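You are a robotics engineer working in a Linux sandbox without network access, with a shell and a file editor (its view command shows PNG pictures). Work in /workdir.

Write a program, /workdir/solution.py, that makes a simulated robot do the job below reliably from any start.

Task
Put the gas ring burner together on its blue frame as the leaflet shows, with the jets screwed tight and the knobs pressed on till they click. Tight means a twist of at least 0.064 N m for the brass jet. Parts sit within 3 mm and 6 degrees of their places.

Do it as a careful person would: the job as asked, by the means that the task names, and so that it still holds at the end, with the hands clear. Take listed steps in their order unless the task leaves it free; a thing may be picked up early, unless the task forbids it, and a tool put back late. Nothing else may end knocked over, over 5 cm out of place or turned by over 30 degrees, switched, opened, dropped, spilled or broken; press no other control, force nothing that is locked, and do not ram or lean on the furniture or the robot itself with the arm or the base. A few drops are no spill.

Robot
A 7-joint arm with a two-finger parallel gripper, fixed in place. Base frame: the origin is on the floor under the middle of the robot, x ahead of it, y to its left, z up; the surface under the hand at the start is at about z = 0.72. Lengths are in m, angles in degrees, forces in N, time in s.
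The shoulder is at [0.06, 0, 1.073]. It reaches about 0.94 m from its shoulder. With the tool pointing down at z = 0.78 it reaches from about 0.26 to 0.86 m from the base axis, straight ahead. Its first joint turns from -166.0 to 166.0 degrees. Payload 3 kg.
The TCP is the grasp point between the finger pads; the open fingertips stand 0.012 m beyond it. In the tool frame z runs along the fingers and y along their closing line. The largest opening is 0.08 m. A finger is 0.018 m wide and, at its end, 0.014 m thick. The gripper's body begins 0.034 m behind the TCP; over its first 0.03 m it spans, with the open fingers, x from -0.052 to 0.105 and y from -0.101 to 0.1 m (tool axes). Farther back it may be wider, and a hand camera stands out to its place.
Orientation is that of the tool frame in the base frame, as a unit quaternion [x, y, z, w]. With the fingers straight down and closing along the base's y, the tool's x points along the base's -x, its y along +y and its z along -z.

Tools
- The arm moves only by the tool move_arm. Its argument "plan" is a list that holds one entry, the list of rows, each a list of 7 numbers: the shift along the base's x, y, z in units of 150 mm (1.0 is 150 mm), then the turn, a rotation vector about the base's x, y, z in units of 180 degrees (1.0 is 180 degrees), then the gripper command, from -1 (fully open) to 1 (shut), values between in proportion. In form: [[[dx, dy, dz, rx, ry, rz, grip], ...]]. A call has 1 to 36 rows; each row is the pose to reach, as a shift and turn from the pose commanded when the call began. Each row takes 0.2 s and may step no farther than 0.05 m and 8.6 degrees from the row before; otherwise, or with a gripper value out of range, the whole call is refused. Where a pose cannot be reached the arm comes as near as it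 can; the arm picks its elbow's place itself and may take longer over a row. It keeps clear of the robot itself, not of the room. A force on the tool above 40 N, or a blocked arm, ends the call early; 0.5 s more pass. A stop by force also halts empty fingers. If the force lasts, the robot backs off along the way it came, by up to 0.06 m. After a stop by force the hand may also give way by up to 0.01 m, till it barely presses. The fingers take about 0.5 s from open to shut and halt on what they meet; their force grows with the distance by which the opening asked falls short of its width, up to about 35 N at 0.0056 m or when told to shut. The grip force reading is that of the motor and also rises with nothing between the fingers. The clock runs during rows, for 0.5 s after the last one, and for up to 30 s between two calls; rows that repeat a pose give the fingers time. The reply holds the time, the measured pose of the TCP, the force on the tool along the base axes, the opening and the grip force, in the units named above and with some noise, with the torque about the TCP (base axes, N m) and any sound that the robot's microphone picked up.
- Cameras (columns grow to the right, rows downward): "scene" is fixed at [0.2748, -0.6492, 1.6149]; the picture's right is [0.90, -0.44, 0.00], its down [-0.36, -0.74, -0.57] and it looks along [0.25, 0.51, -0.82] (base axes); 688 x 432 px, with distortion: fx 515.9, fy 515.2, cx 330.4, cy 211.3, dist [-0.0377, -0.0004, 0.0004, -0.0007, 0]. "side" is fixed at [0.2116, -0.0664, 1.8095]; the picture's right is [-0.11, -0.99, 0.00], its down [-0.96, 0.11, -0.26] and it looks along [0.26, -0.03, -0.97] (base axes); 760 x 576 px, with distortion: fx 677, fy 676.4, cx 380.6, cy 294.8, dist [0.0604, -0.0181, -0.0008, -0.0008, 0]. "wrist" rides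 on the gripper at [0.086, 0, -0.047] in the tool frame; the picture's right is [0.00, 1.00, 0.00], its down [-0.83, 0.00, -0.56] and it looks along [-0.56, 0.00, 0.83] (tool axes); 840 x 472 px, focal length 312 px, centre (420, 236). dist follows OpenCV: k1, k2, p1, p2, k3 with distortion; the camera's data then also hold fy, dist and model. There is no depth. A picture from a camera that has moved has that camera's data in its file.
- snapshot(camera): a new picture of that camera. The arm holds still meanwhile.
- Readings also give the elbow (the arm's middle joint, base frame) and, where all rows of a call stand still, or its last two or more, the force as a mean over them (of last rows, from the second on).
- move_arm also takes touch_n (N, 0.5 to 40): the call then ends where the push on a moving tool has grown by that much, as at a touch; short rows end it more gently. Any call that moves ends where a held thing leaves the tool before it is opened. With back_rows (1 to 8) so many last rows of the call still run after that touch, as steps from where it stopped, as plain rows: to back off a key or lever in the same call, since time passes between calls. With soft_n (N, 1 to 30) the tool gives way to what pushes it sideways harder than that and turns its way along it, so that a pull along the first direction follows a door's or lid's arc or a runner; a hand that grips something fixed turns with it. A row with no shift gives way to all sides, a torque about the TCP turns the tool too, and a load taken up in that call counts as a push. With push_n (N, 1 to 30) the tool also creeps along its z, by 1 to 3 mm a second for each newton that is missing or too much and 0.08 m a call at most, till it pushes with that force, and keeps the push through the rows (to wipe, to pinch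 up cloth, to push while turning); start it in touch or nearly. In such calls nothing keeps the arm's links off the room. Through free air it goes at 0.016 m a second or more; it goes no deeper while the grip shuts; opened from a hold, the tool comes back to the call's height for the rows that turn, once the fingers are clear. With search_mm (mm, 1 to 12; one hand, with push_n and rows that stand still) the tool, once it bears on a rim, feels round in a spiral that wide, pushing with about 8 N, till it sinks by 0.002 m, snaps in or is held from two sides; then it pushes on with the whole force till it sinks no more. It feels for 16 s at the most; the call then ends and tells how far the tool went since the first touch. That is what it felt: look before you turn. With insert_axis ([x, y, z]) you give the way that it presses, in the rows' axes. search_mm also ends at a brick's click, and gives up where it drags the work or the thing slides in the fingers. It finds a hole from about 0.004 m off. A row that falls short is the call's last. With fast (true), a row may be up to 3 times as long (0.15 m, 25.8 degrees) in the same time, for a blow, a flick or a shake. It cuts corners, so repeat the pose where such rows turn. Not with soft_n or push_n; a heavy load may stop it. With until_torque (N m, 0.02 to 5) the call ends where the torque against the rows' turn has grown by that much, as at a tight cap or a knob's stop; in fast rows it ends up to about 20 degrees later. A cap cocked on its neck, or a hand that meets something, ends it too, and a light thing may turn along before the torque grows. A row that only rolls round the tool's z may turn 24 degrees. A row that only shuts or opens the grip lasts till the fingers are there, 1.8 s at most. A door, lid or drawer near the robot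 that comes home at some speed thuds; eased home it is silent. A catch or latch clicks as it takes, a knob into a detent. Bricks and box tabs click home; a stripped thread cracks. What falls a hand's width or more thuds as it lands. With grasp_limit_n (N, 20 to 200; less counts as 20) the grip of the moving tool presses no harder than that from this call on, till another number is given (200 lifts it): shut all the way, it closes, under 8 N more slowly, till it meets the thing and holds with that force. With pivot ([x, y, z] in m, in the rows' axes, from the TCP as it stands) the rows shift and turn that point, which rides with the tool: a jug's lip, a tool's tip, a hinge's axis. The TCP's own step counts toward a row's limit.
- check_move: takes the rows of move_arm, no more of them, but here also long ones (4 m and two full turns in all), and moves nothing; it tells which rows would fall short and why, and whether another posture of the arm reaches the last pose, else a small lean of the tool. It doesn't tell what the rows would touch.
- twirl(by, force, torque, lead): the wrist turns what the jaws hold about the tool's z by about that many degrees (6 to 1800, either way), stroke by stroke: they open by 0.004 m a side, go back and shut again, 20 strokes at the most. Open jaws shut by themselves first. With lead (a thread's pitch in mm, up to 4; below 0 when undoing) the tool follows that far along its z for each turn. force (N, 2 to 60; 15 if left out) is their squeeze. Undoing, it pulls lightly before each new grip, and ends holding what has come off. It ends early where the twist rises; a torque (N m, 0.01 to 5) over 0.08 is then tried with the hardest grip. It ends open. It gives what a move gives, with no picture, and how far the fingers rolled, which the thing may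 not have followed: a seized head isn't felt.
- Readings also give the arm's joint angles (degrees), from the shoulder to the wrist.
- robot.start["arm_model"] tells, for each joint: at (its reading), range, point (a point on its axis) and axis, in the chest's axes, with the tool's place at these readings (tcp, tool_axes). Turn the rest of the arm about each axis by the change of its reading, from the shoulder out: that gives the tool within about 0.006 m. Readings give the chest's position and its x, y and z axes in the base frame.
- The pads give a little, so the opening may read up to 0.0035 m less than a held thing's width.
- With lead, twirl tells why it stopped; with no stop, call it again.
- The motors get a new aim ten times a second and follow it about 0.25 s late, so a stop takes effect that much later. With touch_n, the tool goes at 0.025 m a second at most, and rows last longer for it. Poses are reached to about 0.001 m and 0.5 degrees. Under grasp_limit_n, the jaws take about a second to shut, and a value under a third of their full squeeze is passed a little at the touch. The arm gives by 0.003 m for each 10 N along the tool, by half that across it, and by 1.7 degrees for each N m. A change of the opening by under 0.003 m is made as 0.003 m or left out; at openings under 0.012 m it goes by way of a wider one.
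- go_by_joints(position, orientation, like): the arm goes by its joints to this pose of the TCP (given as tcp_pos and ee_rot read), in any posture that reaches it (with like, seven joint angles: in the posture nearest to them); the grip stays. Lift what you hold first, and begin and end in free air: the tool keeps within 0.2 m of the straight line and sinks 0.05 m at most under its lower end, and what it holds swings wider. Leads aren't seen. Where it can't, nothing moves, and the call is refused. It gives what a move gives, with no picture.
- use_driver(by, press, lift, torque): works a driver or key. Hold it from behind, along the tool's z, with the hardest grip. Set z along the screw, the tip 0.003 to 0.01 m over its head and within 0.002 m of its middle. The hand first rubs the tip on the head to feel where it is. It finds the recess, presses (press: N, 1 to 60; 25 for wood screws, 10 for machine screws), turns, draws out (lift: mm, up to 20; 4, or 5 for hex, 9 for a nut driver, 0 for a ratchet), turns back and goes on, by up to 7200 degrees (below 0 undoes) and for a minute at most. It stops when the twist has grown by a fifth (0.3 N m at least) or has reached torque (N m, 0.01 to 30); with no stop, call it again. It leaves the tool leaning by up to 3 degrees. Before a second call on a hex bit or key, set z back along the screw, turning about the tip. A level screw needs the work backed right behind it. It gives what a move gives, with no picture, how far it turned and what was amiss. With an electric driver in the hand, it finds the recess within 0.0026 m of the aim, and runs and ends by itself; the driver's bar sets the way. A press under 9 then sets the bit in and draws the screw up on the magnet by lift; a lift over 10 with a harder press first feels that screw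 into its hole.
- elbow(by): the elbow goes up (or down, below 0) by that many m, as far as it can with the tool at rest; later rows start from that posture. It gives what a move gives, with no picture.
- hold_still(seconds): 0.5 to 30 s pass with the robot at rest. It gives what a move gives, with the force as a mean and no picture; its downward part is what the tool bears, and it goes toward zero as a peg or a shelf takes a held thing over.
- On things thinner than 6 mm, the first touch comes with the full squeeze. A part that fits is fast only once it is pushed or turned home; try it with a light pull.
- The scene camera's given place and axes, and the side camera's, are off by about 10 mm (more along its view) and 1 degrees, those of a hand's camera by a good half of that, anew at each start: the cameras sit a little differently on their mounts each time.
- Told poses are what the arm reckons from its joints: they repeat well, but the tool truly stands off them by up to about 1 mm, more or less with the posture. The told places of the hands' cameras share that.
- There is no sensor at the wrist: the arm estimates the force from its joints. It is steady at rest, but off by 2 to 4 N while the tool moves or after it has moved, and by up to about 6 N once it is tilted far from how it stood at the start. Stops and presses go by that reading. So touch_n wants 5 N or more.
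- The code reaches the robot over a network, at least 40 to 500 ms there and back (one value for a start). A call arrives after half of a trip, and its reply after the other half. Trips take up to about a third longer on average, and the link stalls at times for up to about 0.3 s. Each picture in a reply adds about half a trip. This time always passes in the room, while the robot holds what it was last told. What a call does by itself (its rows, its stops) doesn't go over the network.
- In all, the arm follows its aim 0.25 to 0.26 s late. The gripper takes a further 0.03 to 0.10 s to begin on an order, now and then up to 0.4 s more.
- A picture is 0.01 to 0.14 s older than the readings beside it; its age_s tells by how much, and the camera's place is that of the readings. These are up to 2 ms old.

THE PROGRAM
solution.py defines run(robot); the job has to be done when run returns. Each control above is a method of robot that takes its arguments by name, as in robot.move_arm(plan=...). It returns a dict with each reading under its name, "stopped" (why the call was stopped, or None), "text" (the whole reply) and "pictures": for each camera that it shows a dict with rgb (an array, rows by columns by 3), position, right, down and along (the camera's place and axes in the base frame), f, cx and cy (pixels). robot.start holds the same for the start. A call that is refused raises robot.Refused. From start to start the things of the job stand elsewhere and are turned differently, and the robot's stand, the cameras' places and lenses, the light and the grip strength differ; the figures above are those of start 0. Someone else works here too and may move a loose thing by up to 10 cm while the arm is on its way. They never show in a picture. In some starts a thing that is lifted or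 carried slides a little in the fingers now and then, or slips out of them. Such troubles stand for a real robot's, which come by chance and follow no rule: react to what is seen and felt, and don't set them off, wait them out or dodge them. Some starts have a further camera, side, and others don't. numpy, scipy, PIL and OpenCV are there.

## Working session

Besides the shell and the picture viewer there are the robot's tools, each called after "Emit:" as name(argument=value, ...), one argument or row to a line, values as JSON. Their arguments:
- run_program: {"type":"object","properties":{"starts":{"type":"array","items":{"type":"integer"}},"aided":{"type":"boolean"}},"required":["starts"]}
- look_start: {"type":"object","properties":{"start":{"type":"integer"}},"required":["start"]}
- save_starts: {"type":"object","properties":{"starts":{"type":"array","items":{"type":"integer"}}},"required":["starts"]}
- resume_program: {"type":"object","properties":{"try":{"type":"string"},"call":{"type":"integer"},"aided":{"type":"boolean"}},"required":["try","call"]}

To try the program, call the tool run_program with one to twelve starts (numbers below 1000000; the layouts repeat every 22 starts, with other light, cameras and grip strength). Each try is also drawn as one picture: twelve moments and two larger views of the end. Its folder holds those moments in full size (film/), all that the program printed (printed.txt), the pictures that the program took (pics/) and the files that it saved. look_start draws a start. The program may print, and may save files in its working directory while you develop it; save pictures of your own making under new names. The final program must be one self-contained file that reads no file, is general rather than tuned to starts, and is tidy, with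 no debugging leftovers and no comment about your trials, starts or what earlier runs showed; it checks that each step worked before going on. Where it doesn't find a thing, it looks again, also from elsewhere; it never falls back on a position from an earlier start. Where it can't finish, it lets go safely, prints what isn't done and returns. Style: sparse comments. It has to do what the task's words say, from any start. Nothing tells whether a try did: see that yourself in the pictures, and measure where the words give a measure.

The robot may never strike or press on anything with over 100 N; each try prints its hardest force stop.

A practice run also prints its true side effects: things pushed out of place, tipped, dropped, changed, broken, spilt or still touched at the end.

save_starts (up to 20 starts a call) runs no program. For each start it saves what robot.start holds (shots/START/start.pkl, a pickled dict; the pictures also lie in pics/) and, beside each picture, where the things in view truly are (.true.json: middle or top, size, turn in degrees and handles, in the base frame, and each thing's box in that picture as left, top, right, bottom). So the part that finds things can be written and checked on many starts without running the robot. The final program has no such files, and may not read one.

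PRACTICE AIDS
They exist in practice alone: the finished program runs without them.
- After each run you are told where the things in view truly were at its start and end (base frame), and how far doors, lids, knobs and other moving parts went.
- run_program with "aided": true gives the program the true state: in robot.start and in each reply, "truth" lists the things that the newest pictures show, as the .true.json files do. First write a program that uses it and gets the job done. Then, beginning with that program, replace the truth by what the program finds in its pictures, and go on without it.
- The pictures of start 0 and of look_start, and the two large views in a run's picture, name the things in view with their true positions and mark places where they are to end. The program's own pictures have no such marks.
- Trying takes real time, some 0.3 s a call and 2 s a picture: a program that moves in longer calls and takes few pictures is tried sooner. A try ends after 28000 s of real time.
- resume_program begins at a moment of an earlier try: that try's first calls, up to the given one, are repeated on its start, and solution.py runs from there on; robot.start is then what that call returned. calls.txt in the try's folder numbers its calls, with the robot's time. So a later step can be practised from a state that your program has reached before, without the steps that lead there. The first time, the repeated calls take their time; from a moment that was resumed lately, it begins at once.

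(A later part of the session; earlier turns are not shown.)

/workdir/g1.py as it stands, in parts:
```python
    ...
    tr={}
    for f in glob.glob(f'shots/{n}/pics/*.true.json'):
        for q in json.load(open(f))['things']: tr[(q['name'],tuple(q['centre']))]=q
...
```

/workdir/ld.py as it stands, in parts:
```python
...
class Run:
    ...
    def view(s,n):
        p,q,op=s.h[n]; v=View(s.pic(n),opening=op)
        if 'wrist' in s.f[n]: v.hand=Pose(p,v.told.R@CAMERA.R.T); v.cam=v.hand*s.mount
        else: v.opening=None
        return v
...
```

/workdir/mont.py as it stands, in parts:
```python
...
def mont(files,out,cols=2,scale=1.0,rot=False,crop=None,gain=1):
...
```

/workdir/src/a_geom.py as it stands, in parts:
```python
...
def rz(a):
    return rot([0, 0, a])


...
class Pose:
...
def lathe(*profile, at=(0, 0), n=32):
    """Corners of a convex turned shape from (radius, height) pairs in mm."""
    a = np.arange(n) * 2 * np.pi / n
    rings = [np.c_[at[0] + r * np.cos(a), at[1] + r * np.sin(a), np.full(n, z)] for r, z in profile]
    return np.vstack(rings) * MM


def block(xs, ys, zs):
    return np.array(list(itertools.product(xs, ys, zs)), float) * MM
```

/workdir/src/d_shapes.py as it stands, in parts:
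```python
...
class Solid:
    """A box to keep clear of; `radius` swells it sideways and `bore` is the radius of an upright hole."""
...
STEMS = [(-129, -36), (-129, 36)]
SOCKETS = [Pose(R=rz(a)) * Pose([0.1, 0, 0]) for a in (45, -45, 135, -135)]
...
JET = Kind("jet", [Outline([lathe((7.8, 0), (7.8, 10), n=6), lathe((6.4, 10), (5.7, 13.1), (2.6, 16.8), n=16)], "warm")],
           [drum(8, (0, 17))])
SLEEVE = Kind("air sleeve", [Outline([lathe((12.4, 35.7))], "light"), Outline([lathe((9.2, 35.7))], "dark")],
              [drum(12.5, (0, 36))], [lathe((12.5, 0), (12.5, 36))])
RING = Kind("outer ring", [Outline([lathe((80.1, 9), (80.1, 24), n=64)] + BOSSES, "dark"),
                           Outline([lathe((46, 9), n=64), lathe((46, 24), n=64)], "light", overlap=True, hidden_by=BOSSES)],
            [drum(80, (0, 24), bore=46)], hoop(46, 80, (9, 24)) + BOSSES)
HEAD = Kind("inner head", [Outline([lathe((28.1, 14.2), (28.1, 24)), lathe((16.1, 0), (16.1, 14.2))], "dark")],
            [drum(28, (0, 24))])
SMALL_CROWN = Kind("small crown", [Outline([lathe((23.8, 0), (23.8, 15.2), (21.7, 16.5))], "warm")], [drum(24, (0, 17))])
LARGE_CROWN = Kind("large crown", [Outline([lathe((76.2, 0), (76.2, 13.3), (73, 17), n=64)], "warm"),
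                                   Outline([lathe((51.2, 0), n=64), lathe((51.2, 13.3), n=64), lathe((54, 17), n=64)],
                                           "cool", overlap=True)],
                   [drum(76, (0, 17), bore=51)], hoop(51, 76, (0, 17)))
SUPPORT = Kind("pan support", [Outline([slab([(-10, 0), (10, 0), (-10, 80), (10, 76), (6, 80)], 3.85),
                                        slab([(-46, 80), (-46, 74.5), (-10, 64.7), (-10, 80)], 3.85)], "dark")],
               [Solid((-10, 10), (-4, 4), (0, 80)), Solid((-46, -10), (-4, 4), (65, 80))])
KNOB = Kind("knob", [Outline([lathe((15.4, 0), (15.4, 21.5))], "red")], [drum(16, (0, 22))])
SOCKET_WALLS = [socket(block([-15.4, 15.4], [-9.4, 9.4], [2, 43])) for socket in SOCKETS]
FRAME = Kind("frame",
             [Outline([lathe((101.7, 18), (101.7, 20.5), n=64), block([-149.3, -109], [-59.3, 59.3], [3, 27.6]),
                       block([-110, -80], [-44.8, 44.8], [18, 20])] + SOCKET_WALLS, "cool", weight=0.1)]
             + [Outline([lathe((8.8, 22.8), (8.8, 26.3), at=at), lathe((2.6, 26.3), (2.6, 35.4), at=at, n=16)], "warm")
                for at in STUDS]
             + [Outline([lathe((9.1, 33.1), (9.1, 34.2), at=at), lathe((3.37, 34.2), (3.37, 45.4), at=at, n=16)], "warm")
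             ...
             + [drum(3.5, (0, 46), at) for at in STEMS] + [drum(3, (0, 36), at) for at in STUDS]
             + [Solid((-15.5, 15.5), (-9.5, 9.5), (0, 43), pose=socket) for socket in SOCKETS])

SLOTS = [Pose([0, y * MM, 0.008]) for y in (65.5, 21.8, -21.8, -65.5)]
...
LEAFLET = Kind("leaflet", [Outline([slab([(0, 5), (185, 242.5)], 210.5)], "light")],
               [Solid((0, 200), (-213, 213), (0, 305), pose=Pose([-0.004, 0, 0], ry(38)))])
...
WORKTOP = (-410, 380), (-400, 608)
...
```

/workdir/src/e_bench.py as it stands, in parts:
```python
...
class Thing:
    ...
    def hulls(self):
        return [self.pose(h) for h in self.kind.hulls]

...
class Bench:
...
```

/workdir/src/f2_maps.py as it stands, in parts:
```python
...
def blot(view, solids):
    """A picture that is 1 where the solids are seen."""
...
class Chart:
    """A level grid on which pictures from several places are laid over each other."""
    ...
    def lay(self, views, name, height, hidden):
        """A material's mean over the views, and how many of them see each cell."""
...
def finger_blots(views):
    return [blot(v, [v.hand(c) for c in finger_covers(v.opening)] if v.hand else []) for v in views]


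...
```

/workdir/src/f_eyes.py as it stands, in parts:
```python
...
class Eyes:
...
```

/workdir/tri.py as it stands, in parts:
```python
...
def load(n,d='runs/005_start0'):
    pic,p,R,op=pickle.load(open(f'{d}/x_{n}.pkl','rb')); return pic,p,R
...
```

```bash
cd /workdir && cat spy.py x1.py x2.py ld.py dev.py
```

```text
import json
np.set_printoptions(precision=4, suppress=True, linewidth=220)


class Spy:
    def __init__(self, robot):
        self.r, self.start, self.Refused = robot, robot.start, robot.Refused
        self.n, self.log, self.last, self.truth = 0, {}, robot.start, list(robot.start.get('truth') or [])
        self.log[0] = [self.last['tcp_pos'], self.last['ee_rot'], self.last['opening']]

    def __getattr__(self, name):
        def call(**kw):
            d = getattr(self.r, name)(**kw); self.n += 1
            if 'tcp_pos' in d: self.last = d
            if d.get('truth'): self.truth = d['truth']
            if name == 'snapshot': self.log[self.n] = [self.last['tcp_pos'], self.last['ee_rot'], self.last['opening']]; print('  pic', self.n)
            return d
        return call

    def save(self):
        json.dump(self.log, open('hands.json', 'w'))


def truth_near(robot, p):
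    if not robot.truth: return None
    t = min(robot.truth, key=lambda t: norm(np.subtract(t['centre'], p)))
    return t['name'], t['centre'], t['yaw'], t['tilt'], t['foot_top_z']


def add_truth(bench, robot):
    K = {'air sleeve': SLEEVE, 'outer burner ring': RING, 'inner burner head': HEAD, 'large brass crown': LARGE_CROWN, 'small brass crown': SMALL_CROWN, 'pan support': SUPPORT, 'brass jet': JET, 'red valve knob': KNOB}
    for t in robot.start['truth']:
        k = K[t['name']]; P = Pose([*t['centre'][:2], bench.top], rz(t['yaw']))
        if k is JET: P = P * Pose([-.0085, 0, .007], LYING)
        if k is RING: P = P * Pose(R=rz(90))
        if k is SUPPORT: P = P * Pose([.018, 0, .008])
        bench.things.append(Thing(k, P))
    s = bench.all(SUPPORT)
    bench.things.append(Thing(RACK, Pose(np.mean([t.pose.p for t in s], 0) - UP * .008, s[0].pose.R)))


def coarse_frame(views):
    cell = .004
    X, Y = np.meshgrid(np.arange(0, 1.1, cell), np.arange(-.8, .9, cell), indexing='ij'); G = np.stack([X, Y, np.full_like(X, .742)], -1); acc = cnt = 0
    for v in views:
        r, g, b = cv2.split(v.rgb); uv = v.project(G); acc = np.maximum(acc, v.sample(np.clip(((b - r) / (b + r + .05) - .08) / .1, 0, 1), uv) * v.inside(uv))
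    m = np.zeros((97, 97), np.float32); cv2.circle(m, (48, 48), 26, 1, -1); o = np.zeros_like(m); cv2.circle(o, (48, 48), 34, 1, -1); o -= m
    s = cv2.filter2D(acc.astype(np.float32), -1, m / m.sum() - o / o.sum()); xy = G[np.unravel_index(s.argmax(), s.shape)][:2]
    fits = [Fit(lambda x: [(v, v.cam, [o.moved(stand(x, .72)) for o in FRAME.outlines[:1]], [])], [*xy, yaw], [.015, .015, 8], (8, 5, 3, 2)) for v in views for yaw in (0, 45)]
    return stand(max(fits, key=lambda f: f.share).x, .72)


class Job:
    def __init__(self, robot):
        self.arm = Arm(robot); self.bench = Bench(self.arm); self.eyes = Eyes(self.arm, self.bench)

    def show(self, tag):
        a = self.arm; d = a.reply
        fr = self.bench.frame.pose.inv()(a.pose.p) / MM if self.bench.frame else a.pose.p
        print(f'[{d["clock"]:.0f}] {tag}', np.round(fr, 1), 'F', d['ft_force'], 'M', d['moment'], 'op', d['opening'], 'gf', d['grip_force'], 'q', np.round(a.joints).astype(int).tolist(), 'stop', d['stopped'],
              [l for l in d['text'].split('\n') if l.split(':')[0] not in ('clock','tcp_pos','ee_rot','ft_force','moment','opening','grip_force','joint angles','elbow','chest position','chest axes') and not l.startswith('joints allow')])

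    def travel(self, goal, opening=None):
        arm = self.arm
        path = self.bench.route(goal)
        if path is None: raise Trouble('no way')
        if opening is not None: arm.grip = 1 - opening / .04
        ok = arm.follow(path)
        if not ok: self.show('travel stop'); raise Trouble('stopped')
        q = self.bench.chain.solve(arm.pose)
        e = norm(self.bench.chain.forward(q)[1][3] - arm.reply['elbow']) if q is not None else 0
        if e > .05:
            self.show('elbow off %.3f' % e)
            arm.take(arm.robot.elbow(by=0.3)); self.show('elbow')
        if norm(arm.pose.p - goal.p) > 2 * MM: self.show('short'); arm.line(goal)

    def vantage(self, target, dist, yaw, tilt):
        R = tool(yaw, tilt)
        return Pose(target - R @ (CAMERA.p + dist * CAMERA.R[:, 2]), R)

    def begin(self):
        arm, bench, eyes = self.arm, self.bench, self.eyes
        start = arm.robot.start
        v0 = eyes.wrist_view(start)
        print('pads', eyes.find_pads(v0))
        fixed = [View(p) for n, p in start['pictures'].items() if n != 'wrist']
        pose = coarse_frame(fixed)
        bench.frame = Thing(FRAME, pose)
        bench.things = [bench.frame, Thing(LEAFLET, pose * Pose([.119, 0, 0]))]
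        c = pose([-.04, 0, .03])
        views = []
        for yaw, tilt, dist in [(0, 15, .28), (-80, 10, .22), (0, 0, .2), (80, 10, .22), (40, -15, .22)]:
            self.travel(self.vantage(c, dist, pose.yaw + yaw, tilt), .016 if len(views) == 4 else .08)
            views.append(eyes.look())
            if len(views) == 1:
                f = eyes.measure(bench.frame, views, spread=(30, 30, .01, .001, .001, 3), reaches=(40, 25, 15, 8, 4, 3), outlines=FRAME.outlines[:1])
                print('frame', f.pose.p, f.pose.yaw, f.share); bench.frame.pose = f.pose; c = f.pose([-.04, 0, .03])
                bench.things[1].pose = f.pose * Pose([.119, 0, 0])
                add_truth(bench, arm.robot)
        f = eyes.calibrate(views, [v0, views[0], views[-1]])
        print('calib', f.x, f.share, f.error, np.sqrt(np.diag(f.cov)))

    def plan(self, thing, seat, yaws, grasps=None):
        bench = self.bench; best = None; n = 0
        facing = bench.frame.pose.yaw
        def turn(h): return abs(wrap(heading(h.R[:, 1]) - 90 - heading(h.p - bench.chain.shoulder) - 20))
        gs = sorted(grasps or standing_grasps(thing.kind), key=lambda g: g.cost + turn(thing.pose * g.hand) / 120)
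        for g in gs:
            hand = thing.pose * g.hand
            room = bench.access(hand, g.gap)
            if room < 0: continue
            for yaw in sorted(yaws, key=lambda y: turn(bench.frame.pose * seat * Pose(R=rz(y)) * g.hand)):
                goal = seat * Pose(R=rz(yaw)); h2 = bench.frame.pose * goal * g.hand
                r2 = bench.access(h2, g.width + 4 * MM, skip=[thing])
                if r2 > 0:
                    cost = g.cost + (turn(hand) + turn(h2)) / 120 + max(0, 6 - room / MM) * .3
                    if best is None or cost < best[0]: best = cost, g, goal, room, r2
                    n += 1
                    break
            if n >= 8: break
        if best: print('plan', thing.kind.name, 'cost %.1f rooms %.1f %.1f' % (best[0], best[3] / MM, best[4] / MM))
        return best and best[1:3]

    def inspect(self, thing):
        v = self.eyes.look()
        rnd = thing.kind not in (JET, RING, SUPPORT)
        f = self.eyes.measure(thing, [v], spread=(4, 4, .01, .001, .001, .001 if rnd else 10))
        if thing.kind is JET and thing.pose.lean < 10:
            f = max([self.eyes.measure(thing, [v], f.pose * Pose(R=rz(a))) for a in (0, 20, 40)], key=lambda f: f.share - f.error)
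        print('inspect', thing.kind.name, np.round((f.pose.p - thing.pose.p) / MM, 1), 'yaw %.1f share %.2f err %.2f' % (f.x[5], f.share, f.error), np.round(f.pose.p, 4), truth_near(self.arm.robot, f.pose.p))
        thing.pose = f.pose

    def pick(self, thing, g, look=True):
        arm, bench = self.arm, self.bench
        hand = thing.pose * g.hand
        if look:
            back = -hand.R[:, 2] if hand.R[2, 0] > 0 else UP
            self.travel(hand.shifted(back * .07), g.gap)
            self.inspect(thing)
            hand = thing.pose * g.hand
        self.travel(hand.raised(.025), g.gap)
        arm.line(hand, touch_n=8); self.show('at grasp, off %s' % np.round((arm.pose.p - hand.p) / MM, 1))
        arm.jaws(0); self.show('shut')
        bench.held, bench.in_hand = thing, arm.pose.inv() * thing.pose
        bench.in_hand.p[1] = g.hand.inv().p[1]
        arm.shift(UP * .03); self.show('lifted')
        v = self.eyes.look(); f = self.eyes.measure_held(v); print('held', np.round(f.x * [1e3, 1e3, 1e3, 1, 1, 1], 1), 'share %.2f err %.2f' % (f.share, f.error))

    def release(self, gap, up=.04):
        arm, bench = self.arm, self.bench
        bench.held.pose = arm.pose * bench.in_hand; bench.held = None
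        arm.jaws(gap); self.show('opened'); arm.shift(UP * up)

    def hover(self, goal, above):
        arm, bench, eyes = self.arm, self.bench, self.eyes
        self.travel((bench.frame.pose * goal * bench.in_hand.inv()).raised(above)); self.show('hover')
        v = eyes.look(); f = eyes.measure_held(v); print('held', np.round(f.x * [1e3, 1e3, 1e3, 1, 1, 1], 1), 'share %.2f err %.2f' % (f.share, f.error))
        g = eyes.measure(bench.frame, [v], spread=(1, 1, .3, .001, .001, .3), reaches=(4, 3, 2, 2)); print('frame', np.round(g.x * [1e3, 1e3, 1e3, 1, 1, 1], 2), 'share %.2f err %.2f' % (g.share, g.error))
        return g.pose, f

    def lower(self, hand, above, beyond=.003):
        arm = self.arm
        arm.line(hand.raised(above)); self.show('above, off %s' % np.round((arm.pose.p - hand.raised(above).p) / MM, 1))
        arm.shift(-UP * (above + beyond), step=.005, touch_n=7, settle=0)
        self.show('down, part at %s' % np.round(self.bench.frame.pose.inv()((arm.pose * self.bench.in_hand).p) / MM, 1))

    def stand_jet(self, thing):
        arm, bench = self.arm, self.bench
        psi = heading(thing.pose.R[:, 2]); c = (thing.pose([0, 0, .005]) - UP * bench.top) / MM
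        for yaw, t1, t2 in [(psi, 45, -28), (psi + 180, -25, 48)]:
            hand = pinch(c, yaw, t1, 1.8, -t1 / 13).raised(bench.top)
            r = bench.access(hand, .028); print('stand', yaw, t1, r)
            if r > 0: break
        else: return False
        self.pick(thing, Grasp(thing.pose.inv() * hand, 16, 28, 0))
        spots = sorted([bench.frame.pose([x, y, 0]) for x in np.arange(-.33, -.15, .03) for y in np.arange(-.3, .3, .03)], key=lambda p: norm(p - bench.frame.pose([-.24, 0, 0])))
        for spot in spots:
            if bench.distance(np.array([spot + UP * .01]))[0] < .03: continue
            R = tool(heading(spot - bench.chain.shoulder), t2)
            part = Pose(R=R) * bench.in_hand
            low = min(part(JET.points)[:, 2].min() - .0005, -(tip_depth(t2) + 1.6) * MM)
            hand = Pose(spot - part.p * [1, 1, 0] - UP * low, R)
            if bench.access(hand, .03) > .005: break
        self.travel(hand.raised(.02)); arm.line(hand, touch_n=7); self.show('set, jet low %.1f' % (((arm.pose * bench.in_hand)(JET.points)[:, 2].min() - bench.top) / MM))
        self.release(.028)
        thing.pose = Pose([*thing.pose.p[:2], bench.top], rz(heading(hand.R[:, 1])))
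        return True

    def jet(self, thing, at):
        arm, bench = self.arm, self.bench
        if not self.stand_jet(thing): print('cannot stand'); return
        seat = Pose([at[0] * MM, at[1] * MM, .0263])
        self.travel(self.vantage(thing.middle, .14, heading(thing.middle - bench.chain.shoulder), 0)); self.inspect(thing)
        g, goal = self.plan(thing, seat, AROUND)
        self.pick(thing, g, look=False)
        fr, f = self.hover(goal, .018)
        self.lower(fr * goal * bench.in_hand.inv(), .012, 0)
        self.eyes.look()
        for k in range(5):
            arm.take(arm.robot.twirl(by=720, force=20, torque=0.075, lead=0.8)); self.show('twirl')
            if k == 0: bench.held = None
            self.eyes.look(); print(truth_near(arm.robot, arm.pose.p))
            if 'tight' in arm.reply['text'] or 'twist' in arm.reply['text']: break
        arm.grip = 1 - arm.opening / .04
        thing.pose = bench.frame.pose * goal; thing.seat = seat
        arm.shift(UP * .05)

    def simple(self, thing, seat, yaws, entry, beyond=.012):
        arm, bench = self.arm, self.bench
        p = self.plan(thing, seat, yaws)
        if not p: print('no plan', thing.kind.name); return
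        g, goal = p
        self.pick(thing, g)
        fr, f = self.hover(goal, entry + .012)
        self.lower(fr * goal * bench.in_hand.inv(), entry + .004, beyond)
        self.eyes.look()
        if thing.kind is KNOB:
            for k in range(3):
                arm.shift(-UP * .003, step=.002); self.show('press')
        self.release(g.width + .006, .06); thing.seat = seat
        self.eyes.look(); print('placed', truth_near(arm.robot, thing.middle))


def run(robot):
    robot = Spy(robot)
    job = Job(robot); bench = job.bench
    job.begin()
    def seat(at, z): return Pose([at[0] * MM, at[1] * MM, z * MM])
    try:
        for t, at in zip(bench.all(JET), STUDS): job.jet(t, at)
        for t, at in zip(bench.all(SLEEVE), STUDS): job.simple(t, seat(at, 22), AROUND, .022)
        job.simple(bench.all(RING)[0], seat((0, 0), 52), (0, 180), .008)
        job.simple(bench.all(HEAD)[0], seat((0, 0), 52), AROUND, .008)
        z = (bench.all(HEAD)[0].pose.p[2] - bench.top) / MM + 24
        job.simple(bench.all(SMALL_CROWN)[0], seat((0, 0), z - 3), AROUND, .004)
        z = (bench.all(RING)[0].pose.p[2] - bench.top) / MM + 24
        job.simple(bench.all(LARGE_CROWN)[0], seat((0, 0), z - 3), AROUND, .004)
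        for t, s in zip(bench.all(SUPPORT), SOCKETS): job.simple(t, s.raised(.022), (0,), .022)
        for t, at in zip(bench.all(KNOB), STEMS): job.simple(t, seat(at, 35), AROUND, .011, .002)
    finally:
        robot.snapshot(camera='scene'); robot.save()


def run(robot):
    robot = Spy(robot)
    s = Scout(robot)
    try:
        s.get_bearings()
        print('MOUNT', [*s.eyes.mount.p.tolist(), *rotvec(s.eyes.mount.R).tolist()])
        print('FRAME', [*s.bench.frame.pose.p.tolist(), s.bench.frame.pose.yaw])
        L = s.bench.things[1].pose
        print('LEAFLET', [*L.p.tolist(), L.yaw], s.bench.frame.pose.inv()(L.p), L.yaw - s.bench.frame.pose.yaw)
    finally:
        robot.save()
from dev import *
import glob as _g
exec(source(sorted(_g.glob('/workdir/src/*.py'))))
class Run:
    def __init__(s,d):
        s.d=d=_g.glob(f'/workdir/runs/{d}*')[0]; s.h={int(k):v for k,v in json.load(open(d+'/hands.json')).items()}
        fs=sorted([f for f in _g.glob(d+'/pics/*.png') if int(os.path.basename(f).split('_')[0])>0],key=lambda f:int(os.path.basename(f).split('_')[0]))
        s.f=dict(zip(sorted(s.h)[1:],fs)); s.f[0]=d+'/pics/000_wrist.png'
        s.mount=CAMERA
        for l in open(d+'/printed.txt'):
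            if l.startswith('MOUNT'): x=eval(l[5:]); s.mount=Pose(x[:3],rot(x[3:]))
    def pic(s,n,f=None):
        f=f or s.f[n]; p=json.load(open(f[:-3]+'json')); p['rgb']=cv2.imread(f)[...,::-1].copy(); return p
    def view(s,n):
        p,q,op=s.h[n]; v=View(s.pic(n),opening=op)
        if 'wrist' in s.f[n]: v.hand=Pose(p,v.told.R@CAMERA.R.T); v.cam=v.hand*s.mount
        else: v.opening=None
        return v
    def fixed(s): return [View(s.pic(0,f)) for f in sorted(_g.glob(s.d+'/pics/000_s*.png'))]
if __name__=='__main__':
    import argparse
    p=argparse.ArgumentParser();p.add_argument('run');p.add_argument('n',type=int,nargs='+');p.add_argument('-c',type=int,default=3);p.add_argument('-s',type=float,default=1.25);p.add_argument('--crop',type=int,nargs=4,default=[170,130,670,472]);p.add_argument('-f',action='store_true');p.add_argument('-g',type=float,default=1)
    a=p.parse_args();r=Run(a.run);ims=[]
    for n in a.n:
        im=cv2.imread(r.f[n]); c=a.crop
        if not a.f: im=im[c[1]:c[3],c[0]:c[2]]
        im=np.ascontiguousarray(im); cv2.putText(im,str(n),(4,16),0,.55,(0,255,255),1); ims.append(im)
    mont(ims,'/workdir/v/m.png',a.c,.75 if a.f and a.s==1.25 else a.s,gain=a.g)
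import sys,pickle,glob,json,os
import numpy as np, cv2
np.set_printoptions(precision=4,suppress=True,linewidth=220)
from mont import mont
def source(files):
    return ''.join(open(f).read() for f in files)
def draw(fit,out,pad=25,size=420,cols=4,gain=1.3):
    sc=fit.scene(fit.x); pts=fit.points(fit.x); ims=[]; k=0; per={}
    for (v,o,*_),uv in zip(fit.marks,pts):
        per.setdefault(v,[]).append((uv,fit.good[k:k+len(uv)])); k+=len(uv)
    for v,l in per.items():
        ims.append(overlay(sc[v][0],np.vstack([a for a,b in l]),np.concatenate([b for a,b in l]),pad,size,gain))
    if out: mont(ims,out,min(cols,len(ims)))
    return ims
def overlay(view,uv,good=None,pad=25,size=420,gain=1.3):
    if good is None: good=np.ones(len(uv),bool)
    lo=np.maximum(uv.min(0)-pad,0).astype(int); hi=np.minimum(uv.max(0)+pad,view.size).astype(int)
    s=size/max(hi-lo); im=(np.clip(view.rgb[lo[1]:hi[1],lo[0]:hi[0],::-1],0,1)**(1/gain)*255).astype(np.uint8)
    im=np.ascontiguousarray(cv2.resize(im,None,fx=s,fy=s,interpolation=cv2.INTER_CUBIC))
    for p,g in zip(uv,good):
        q=((p-lo+.5)*s-.5); cv2.circle(im,(int(q[0]*8),int(q[1]*8)),8,(0,255,0) if g else (0,0,255),-1,cv2.LINE_AA,3)
    return im
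```

View /workdir/start0/pics/000_side.png

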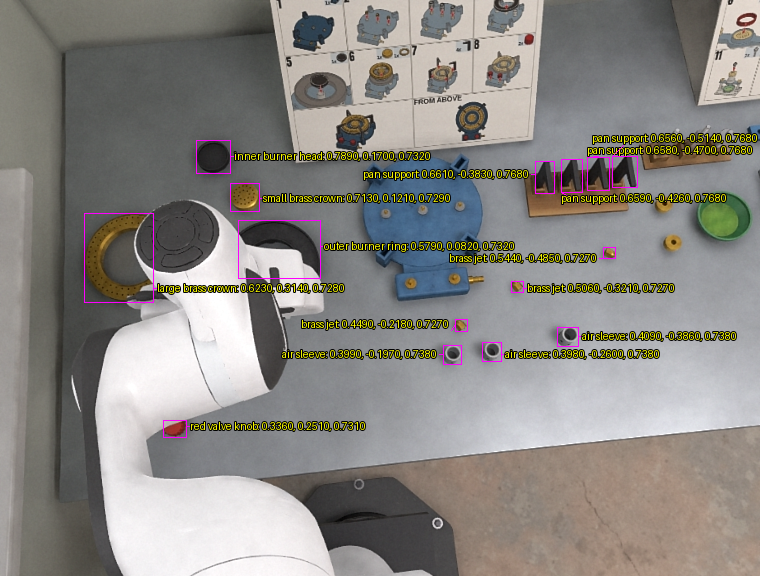

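```bash
cd /workdir && ls runs; cat mont.py; python ld.py 007_start3 2 4 6 8 10 12 -f -c 2 -s 0.9; cat shots/3/pics/000_scene.true.json | head -c 2500
```

```text
003_start0
004_start6
005_start0
006_start0
007_start0
007_start1
007_start10
007_start2
007_start3
007_start4
007_start5
007_start6
007_start7
007_start8
007_start9
import sys,cv2,numpy as np
def mont(files,out,cols=2,scale=1.0,rot=False,crop=None,gain=1):
    ims=[]
    for f in files:
        im=cv2.imread(f) if isinstance(f,str) else f
        if crop: im=im[crop[1]:crop[3],crop[0]:crop[2]]
        if rot: im=im[::-1,::-1]
        im=cv2.resize(im,None,fx=scale,fy=scale,interpolation=cv2.INTER_CUBIC if scale>1 else cv2.INTER_AREA)
        if gain!=1: im=(255*(im/255.)**(1/gain)).astype(np.uint8)
        im=np.ascontiguousarray(im)
        if isinstance(f,str): cv2.putText(im,f.split('/')[-1][:-4],(4,14),0,.5,(0,255,255),1)
        ims.append(im)
    h=max(i.shape[0] for i in ims);w=max(i.shape[1] for i in ims)
    ims=[cv2.copyMakeBorder(i,0,h-i.shape[0],0,w-i.shape[1],cv2.BORDER_CONSTANT) for i in ims]
    while len(ims)%cols: ims.append(np.zeros_like(ims[0]))
    cv2.imwrite(out,np.vstack([np.hstack(ims[i:i+cols]) for i in range(0,len(ims),cols)]))
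if __name__=='__main__':
    import argparse
    p=argparse.ArgumentParser();p.add_argument('f',nargs='+');p.add_argument('-o',default='/workdir/v/m.png');p.add_argument('-c',type=int,default=2);p.add_argument('-s',type=float,default=1);p.add_argument('-r',action='store_true');p.add_argument('--crop',type=int,nargs=4);p.add_argument('-g',type=float,default=1)
    a=p.parse_args();mont(a.f,a.o,a.c,a.s,a.r,a.crop,a.g)
{"time_s": 0.0, "things": [{"name": "air sleeve", "centre": [0.636, 0.203, 0.738], "size": [0.025, 0.025, 0.036], "yaw": -48.0, "tilt": 0, "foot_top_z": [0.72, 0.756], "box": [371, 291, 384, 312]}, {"name": "air sleeve", "centre": [0.625, 0.102, 0.738], "size": [0.025, 0.025, 0.036], "yaw": 78.0, "tilt": 0, "foot_top_z": [0.72, 0.756], "box": [355, 327, 369, 348]}, {"name": "air sleeve", "centre": [0.776, 0.093, 0.738], "size": [0.025, 0.025, 0.036], "yaw": -29.0, "tilt": 0, "foot_top_z": [0.72, 0.756], "box": [432, 346, 447, 369]}, {"name": "outer burner ring", "centre": [0.391, 0.493, 0.732], "size": [0.16, 0.16, 0.024], "yaw": -42.0, "tilt": 0, "foot_top_z": [0.72, 0.744], "box": [273, 182, 336, 225]}, {"name": "inner burner head", "centre": [0.286, 0.36, 0.732], "size": [0.056, 0.056, 0.024], "yaw": 150.0, "tilt": 0, "foot_top_z": [0.72, 0.744], "box": [236, 219, 259, 239]}, {"name": "large brass crown", "centre": [0.212, 0.674, 0.728], "size": [0.152, 0.152, 0.017], "yaw": -56.0, "tilt": 0, "foot_top_z": [0.72, 0.737], "box": [236, 142, 289, 175]}, {"name": "small brass crown", "centre": [0.401, 0.713, 0.728], "size": [0.048, 0.048, 0.017], "yaw": 132.0, "tilt": 0, "foot_top_z": [0.72, 0.737], "box": [322, 153, 338, 167]}, {"name": "pan support", "centre": [0.704, 0.294, 0.768], "size": [0.056, 0.008, 0.08], "yaw": 70.0, "tilt": 0, "foot_top_z": [0.728,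 0.808], "box": [411, 247, 427, 275]}, {"name": "pan support", "centre": [0.745, 0.279, 0.768], "size": [0.056, 0.008, 0.08], "yaw": 70.0, "tilt": 0, "foot_top_z": [0.728, 0.808], "box": [430, 255, 445, 283]}, {"name": "pan support", "centre": [0.787, 0.264, 0.768], "size": [0.056, 0.008, 0.08], "yaw": 70.0, "tilt": 0, "foot_top_z": [0.728, 0.808], "box": [450, 263, 464, 291]}, {"name": "pan support", "centre": [0.828, 0.249, 0.768], "size": [0.056, 0.008, 0.08], "yaw": 70.0, "tilt": 0, "foot_top_z": [0.728, 0.808], "box": [469, 272, 484, 300]}, {"name": "brass jet", "centre": [0.592, 0.217, 0.727], "size": [0.014, 0.016, 0.017], "yaw": -166.0, "tilt": 90, "foot_top_z": [0.72, 0.734], "box": [354, 293, 362, 301]}, {"name": "brass jet", "centre": [0.457, 0.256, 0.727], "size": [0.014, 0.016, 0.017], "yaw": 161.0, "tilt": 90, "foot_top_z": [0.72, 0.734], "box": [300, 270, 308, 278]}, {"name": "brass jet", "centre": [0.603, 0.155, 0.727], "size": [0.014, 0.016, 0.017], "yaw": -88.0, "tilt": 90, "foot_top_z": [0.72, 0.734], "box": [353, 314, 362, 324]}, {"name": "red valve knob", "centre": [0.51, 0.586, 0.7
```

View /workdir/v/m.png

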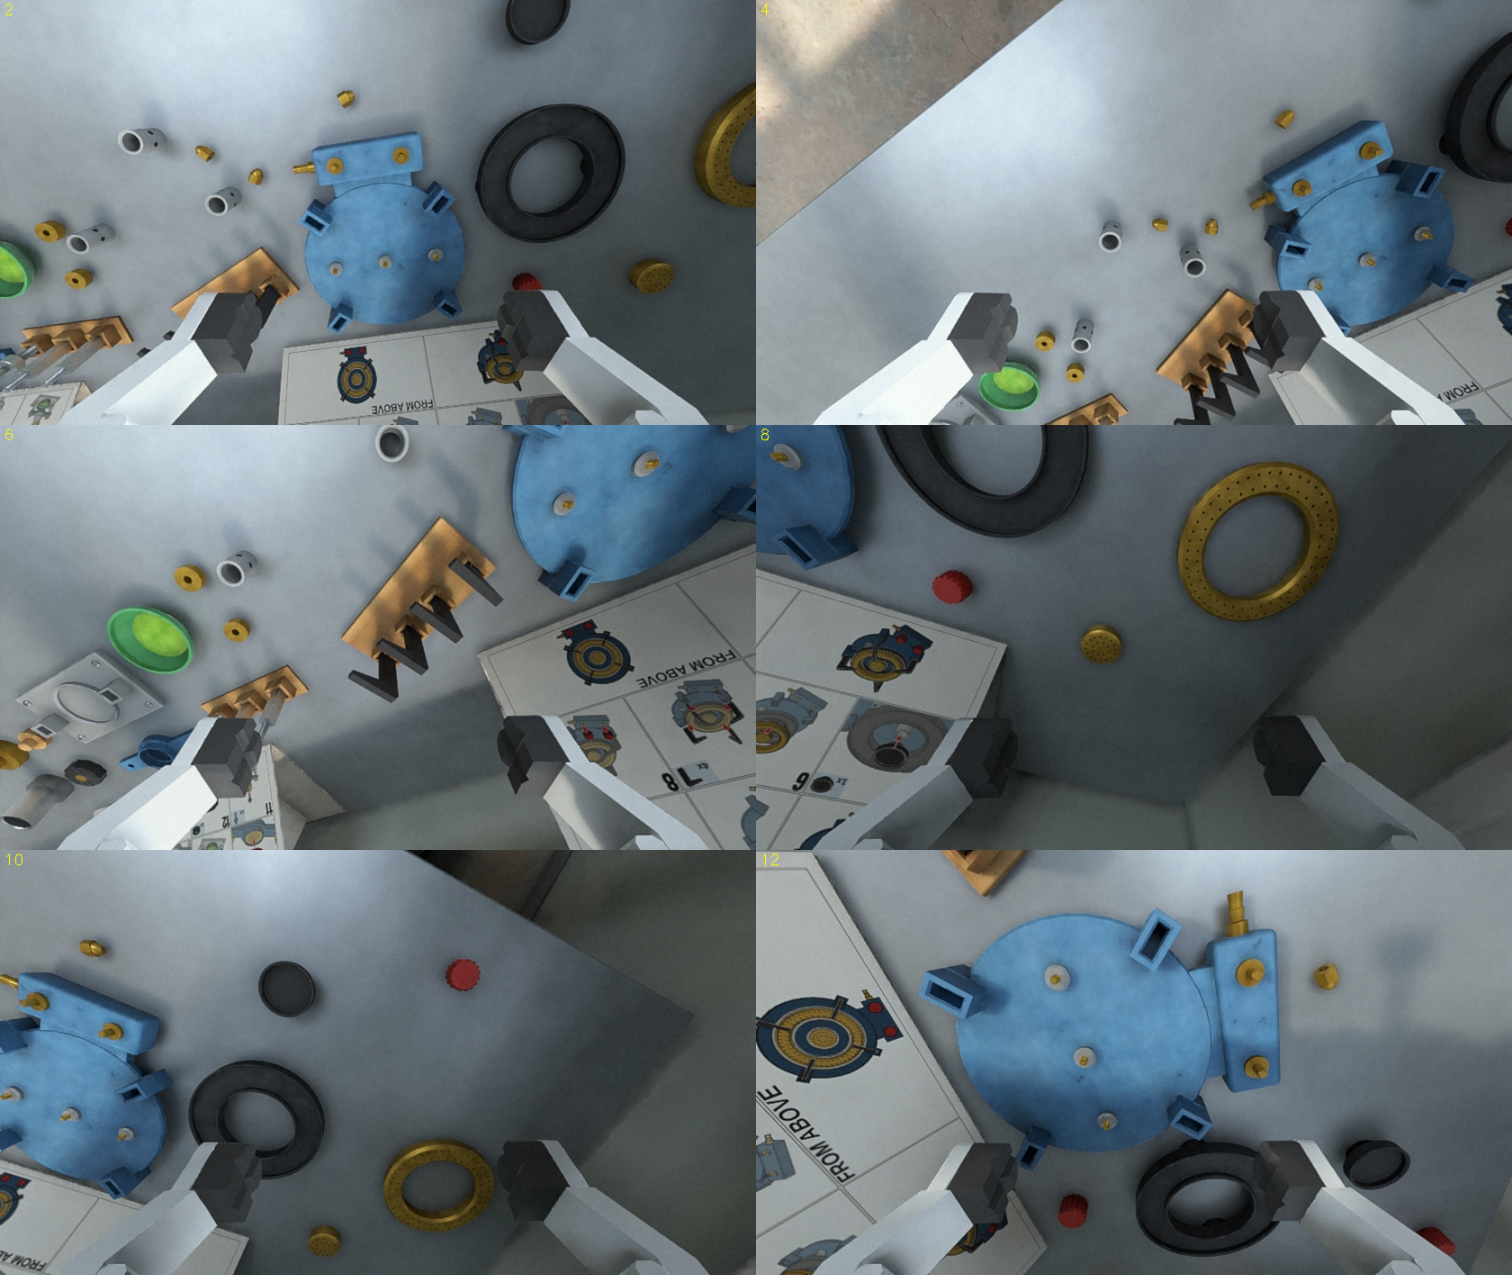

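```bash
cd /workdir && python - <<'E'
import re
s=open('src/d_shapes.py').read()
s=s.replace('''             + [Solid((-15.5, 15.5), (-9.5, 9.5), (0, 43), pose=socket) for socket in SOCKETS])
''','''             + [Solid((-15.5, 15.5), (-9.5, 9.5), (0, 43), pose=socket) for socket in SOCKETS],
             [lathe((102, 0), (102, 22)), block([-150, -109], [-60, 60], [0, 32]), block([-110, -80], [-45, 45], [0, 20]),
              block([-136, -122], [-93, -60], [8, 24])] + SOCKET_WALLS + [lathe((5, 32), (5, 47), at=at, n=8) for at in STEMS])
''')
open('src/d_shapes.py','w').write(s)
E
cat > d1.py <<'E'
from ld import *
import time
K = {'air sleeve': SLEEVE, 'outer burner ring': RING, 'inner burner head': HEAD, 'large brass crown': LARGE_CROWN, 'small brass crown': SMALL_CROWN, 'pan support': SUPPORT, 'brass jet': JET, 'red valve knob': KNOB}
class FakeArm: chain=None; opening=.08
def setup(name):
    r=Run(name); bench=Bench(FakeArm()); eyes=Eyes(FakeArm(),bench); eyes.mount=r.mount
    for l in open(r.d+'/printed.txt'):
        if l.startswith('FRAME'): x=eval(l[5:]); bench.frame=Thing(FRAME,Pose(x[:3],rz(x[3])))
        if l.startswith('LEAFLET'): x=eval(l[7:l.index(']')+1]); L=Thing(LEAFLET,Pose(x[:3],rz(x[3])))
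    bench.things=[bench.frame,L]
    views=[r.view(n) for n in sorted(r.h)[1:9]]
    n=int(r.d.split('start')[-1]); tr={}
    for f in glob.glob(f'shots/{n}/pics/*.true.json'):
        for t in json.load(open(f))['things']: tr[(t['name'],tuple(t['centre']))]=t
    return r,bench,eyes,views,list(tr.values())
if __name__=='__main__':
    for name in sys.argv[1:]:
        r,bench,eyes,views,truth=setup(name)
        t0=time.time()
        chart=Chart(bench.frame.pose,*WORKTOP,2)
        hidden=[a|blot(v,[h for t in bench.things for h in t.hulls()]) for v,a in zip(views,finger_blots(views))]
        ims=[]
        for nm,h in [('brass',10),('dark',22),('red',15),('level',36),('busy',15)]:
            val,cnt=chart.lay(views,nm,h,hidden)
            if nm=='level': val=np.exp(val)*(cnt>0)
            ims.append(cv2.cvtColor((np.clip(val,0,1)*255).astype(np.uint8)[::-1,::-1],cv2.COLOR_GRAY2BGR))
        ims.append(cv2.cvtColor((cnt*30).astype(np.uint8)[::-1,::-1],cv2.COLOR_GRAY2BGR))
        print(time.time()-t0,len(truth))
        mont(ims,'v/m.png',3,1)
E
python d1.py 007_start3
```

```text
0.7122111320495605 16
```

View /workdir/v/m.png

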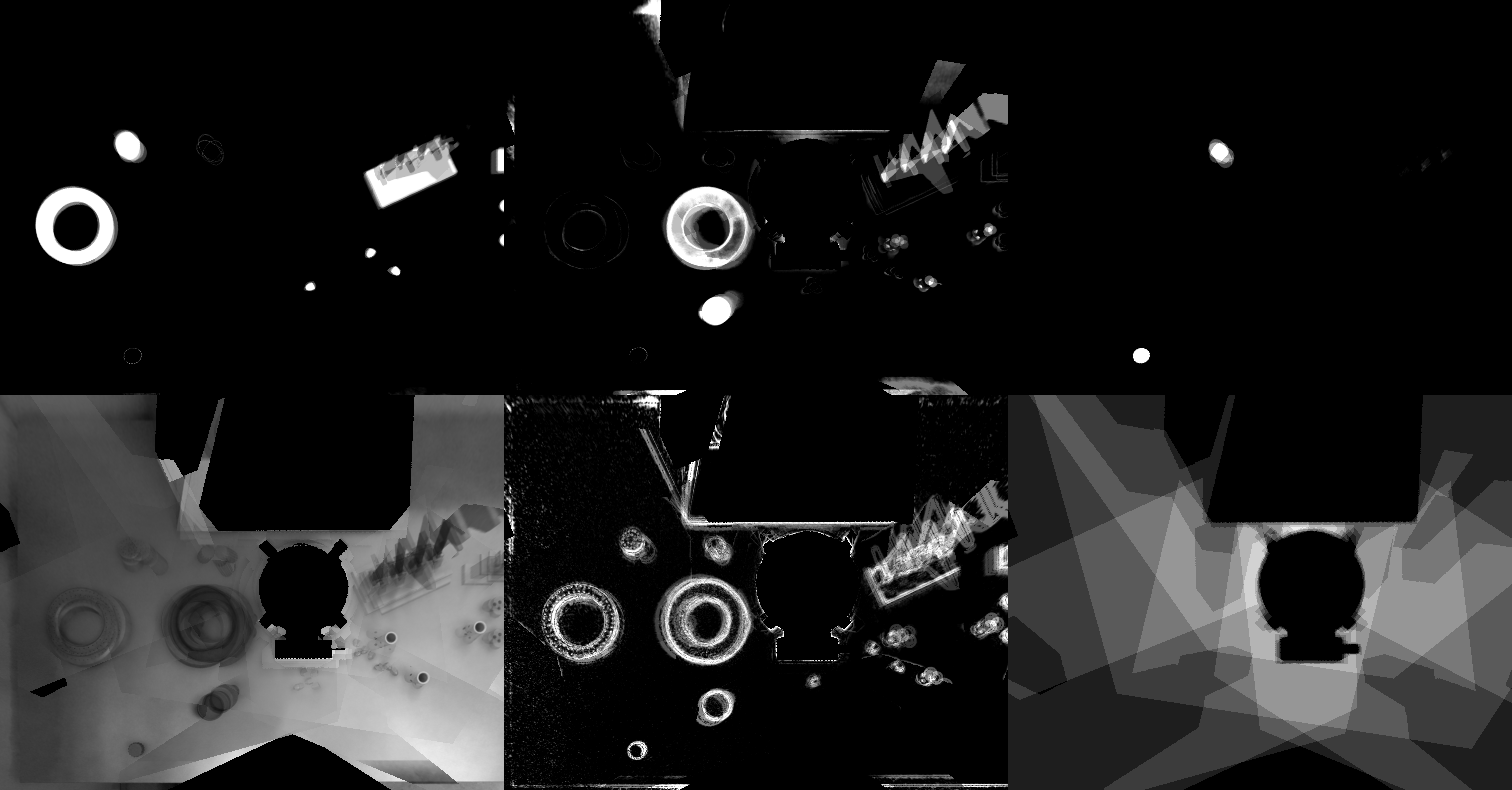

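```bash
cd /workdir && grep -n -E "pic|inspect|held|plan|placed" runs/006_start0/printed.txt | cut -c1-110 | awk '{printf "%s | ", $0} END {print ""}' | sed 's/[0-9]*:  pic/pic/g' | cut -c1-5200; python ld.py 006_start0 25 30 32 47 49 187 189 191 205 -c 3 -s 1.5 --crop 260 200 580 440 2>&1 | tail -1
```

```text
pic 2 | pic 4 | pic 6 | pic 8 | pic 10 | pic 13 | 17:inspect jet [-0.  -1.5 -0. ] yaw -4.7 share 1.00 err 0.37 [ 0.5482 -0.4791  0.727 ] ('brass jet', [0.544, - | pic 18 | 22:held [ 1.7 -0.  -1.1  0.  -0.1  0.1] share 0.96 err 0.27 | pic 25 | 28:inspect jet [-1.8  1.6  0. ] yaw 0.1 share 1.00 err 0.22 [ 0.3176 -0.4792  0.7198] ('brass jet', [0.318, -0 | 29:plan jet cost 0.1 rooms 6.0 6.0 | pic 30 | 34:held [ 0.2 -0.1 -0.8  0.2  1.4  0. ] share 1.00 err 0.42 | pic 32 | 37:held [ 1.3 -0.1 -1.5  0.1  2.8  0. ] share 0.95 err 0.36 | pic 35 | pic 37 | pic 39 | 48:plan air sleeve cost 0.0 rooms 7.0 11.9 | pic 42 | 50:inspect air sleeve [-0.5 -0.4  0. ] yaw -0.0 share 0.86 err 0.55 [ 0.3985 -0.1974  0.72  ] ('air sleeve', [ | pic 47 | 55:held [ 1.8  0.  -1.8  0.  -0.  -0. ] share 0.59 err 0.46 | pic 49 | 58:held [ 2.   0.  -2.8  0.2 -3.5  0. ] share 0.39 err 0.37 | pic 52 | pic 55 | 65:placed ('air sleeve', [0.65, -0.18, 0.76], 91.0, 0, [0.742, 0.778]) | 66:plan air sleeve cost 0.0 rooms 7.0 11.9 | pic 57 | 68:inspect air sleeve [-1.  -0.6 -0. ] yaw 0.0 share 0.79 err 0.50 [ 0.397  -0.2606  0.72  ] ('air sleeve', [0 | pic 62 | 73:held [ 3.1 -0.  -2.6  0.3 -0.4  0. ] share 0.46 err 0.40 | pic 64 | 76:held [ 1.   0.  -2.3  0.3 -4.   0. ] share 0.42 err 0.44 | pic 67 | pic 70 | 83:placed ('air sleeve', [0.65, -0.243, 0.76], 135.0, 0, [0.742, 0.778]) | 84:plan air sleeve cost 0.1 rooms 7.0 6.5 | pic 72 | 86:inspect air sleeve [-0.5 -0.3 -0. ] yaw -0.0 share 0.68 err 0.36 [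 0.4085 -0.3863  0.72  ] ('air sleeve', [ | pic 77 | 91:held [ 2.7  0.1 -2.6  0.8 -0.3 -0. ] share 0.46 err 0.37 | pic 79 | 94:held [ 1.   0.  -1.4  0.6 -0.4 -0. ] share 0.55 err 0.56 | pic 82 | pic 85 | 101:placed ('air sleeve', [0.651, -0.118, 0.76], -165.0, 0, [0.742, 0.778]) | 102:plan outer ring cost 0.5 rooms 6.0 14.0 | pic 87 | 104:inspect outer ring [ 0.5 -1.   0. ] yaw -0.1 share 0.88 err 0.32 [0.5795 0.081  0.72  ] ('outer burner rin | pic 92 | 109:held [-0.4  0.1 -0.1  0.1  0.   0.4] share 1.00 err 0.34 | pic 94 | 112:held [-0.1  0.1 -0.2  0.1  0.   0.2] share 0.90 err 0.37 | pic 97 | pic 100 | 119:placed ('outer burner ring', [0.651, -0.18, 0.781], 90.0, 0, [0.769, 0.793]) | 120:no plan inner head | 121:no plan small crown | 122:plan large crown cost 0.1 rooms 5.9 1.7 | pic 102 | 124:inspect large crown [ 0.6 -0.8  0. ] yaw 0.0 share 0.78 err 0.65 [0.6236 0.3132 0.72  ] ('large brass crow | pic 107 | 129:held [ 0.1 -0.1  0.4 -0.2 -0.1  0. ] share 0.80 err 0.36 | pic 109 | 132:held [ 0.  -0.2  0.1  0.  -0.2 -0. ] share 0.67 err 0.45 | pic 112 | pic 115 | 139:placed ('large brass crown', [0.65, -0.181, 0.795], -45.0, 0, [0.787, 0.804]) | 140:plan pan support cost 0.4 rooms 8.0 12.2 | pic 117 | 142:inspect pan support [-0.5 -0.4 -0. ] yaw -0.1 share 0.84 err 0.46 [ 0.6785 -0.384   0.728 ] ('pan support' | pic 122 | 147:held [ 0.8  0.  -0.7 -0.   0.7  0.1] share 0.94 err 0.32 | pic 124 | 150:held [-1.   0.   0.2  0.  -0.8  0.1] share 0.88 err 0.43 | pic 127 | pic 130 | 157:placed ('pan support', [0.708, -0.123, 0.783], 45.0, 0, [0.743, 0.823]) | 158:plan pan support cost 0.5 rooms 8.0 12.1 | pic 132 | 160:inspect pan support [ 0.  -1.8  0. ] yaw -0.3 share 0.89 err 0.53 [ 0.677  -0.4284  0.728 ] ('pan support' | pic 137 | 165:held [ 0.9  0.  -0.4 -0.   0.6  0. ]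 share 0.93 err 0.26 | pic 139 | 168:held [ 0.6  0.  -0.1  0.1  0.4 -0.1] share 0.85 err 0.32 | pic 142 | pic 145 | 175:placed ('pan support', [0.708, -0.238, 0.783], -45.0, 0, [0.743, 0.823]) | 176:plan pan support cost 1.2 rooms 8.0 13.4 | pic 147 | 178:inspect pan support [-1.  -1.5  0. ] yaw -0.3 share 0.81 err 0.32 [ 0.675  -0.4721  0.728 ] ('pan support' | pic 152 | 183:held [ 0.9 -0.1 -0.7 -0.2  0.5 -0.6] share 0.93 err 0.24 | pic 155 | 186:held [-0.  -0.  -0.3 -0.1 -0.3 -0.6] share 0.99 err 0.34 | pic 158 | pic 161 | 193:placed ('pan support', [0.592, -0.122, 0.783], 135.0, 0, [0.743, 0.823]) | 194:plan pan support cost 1.2 rooms 6.5 13.4 | pic 164 | 196:inspect pan support [-0.8 -1.5 -0. ] yaw -0.2 share 0.89 err 0.45 [ 0.6732 -0.5161  0.728 ] ('pan support' | pic 169 | 201:held [ 0.5  0.  -0.5 -0.1  0.6  0. ] share 0.93 err 0.30 | pic 173 | 206:held [-0.2  0.  -0.1 -0.   0.2 -0. ] share 0.92 err 0.31 | pic 176 | pic 179 | 213:placed ('pan support', [0.592, -0.239, 0.783], -135.0, 0, [0.743, 0.823]) | 214:plan knob cost 0.1 rooms 6.5 4.2 | pic 182 | 216:inspect knob [-0.4 -0.8 -0. ] yaw 0.0 share 0.65 err 0.41 [0.4556 0.1442 0.72  ] ('red valve knob', [0.456 | pic 187 | 221:held [-4.5 -0.   2.2  0.1 -2.5 -0. ] share 0.75 err 0.45 | pic 189 | 224:held [-3.1 -0.1  1.2  0.5 -1.4 -0. ] share 0.79 err 0.51 | pic 192 | pic 198 | 234:placed ('red valve knob', [0.521, -0.216, 0.767], -119.0, 0, [0.756, 0.778]) | 235:plan knob cost 0.1 rooms 6.5 4.8 | pic 200 | 237:inspect knob [-0.9 -1.5  0. ] yaw -0.0 share 0.64 err 0.45 [0.3351 0.2495 0.72  ] ('red valve knob', [0.33 | pic 205 | 242:held [-4.8 -0.   2.1  0.2 -2.7  0. ] share 0.75 err 0.46 | pic 207 | 245:held [-3.6  0.   1.2 -0.2 -1.9  0. ] share 0.74 err 0.46 | pic 210 | pic 216 | 255:placed ('red valve knob', [0.566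, -0.138, 0.753], -102.0, 175, [0.74, 0.766]) | pic 217 | 
KeyError: 191
```

```bash
cd /workdir && python ld.py 006_start0 30 32 47 49 187 189 192 198 210 -c 3 -s 1.6 --crop 260 170 580 420 2>&1 | tail -1
```

```text
(no output)
```

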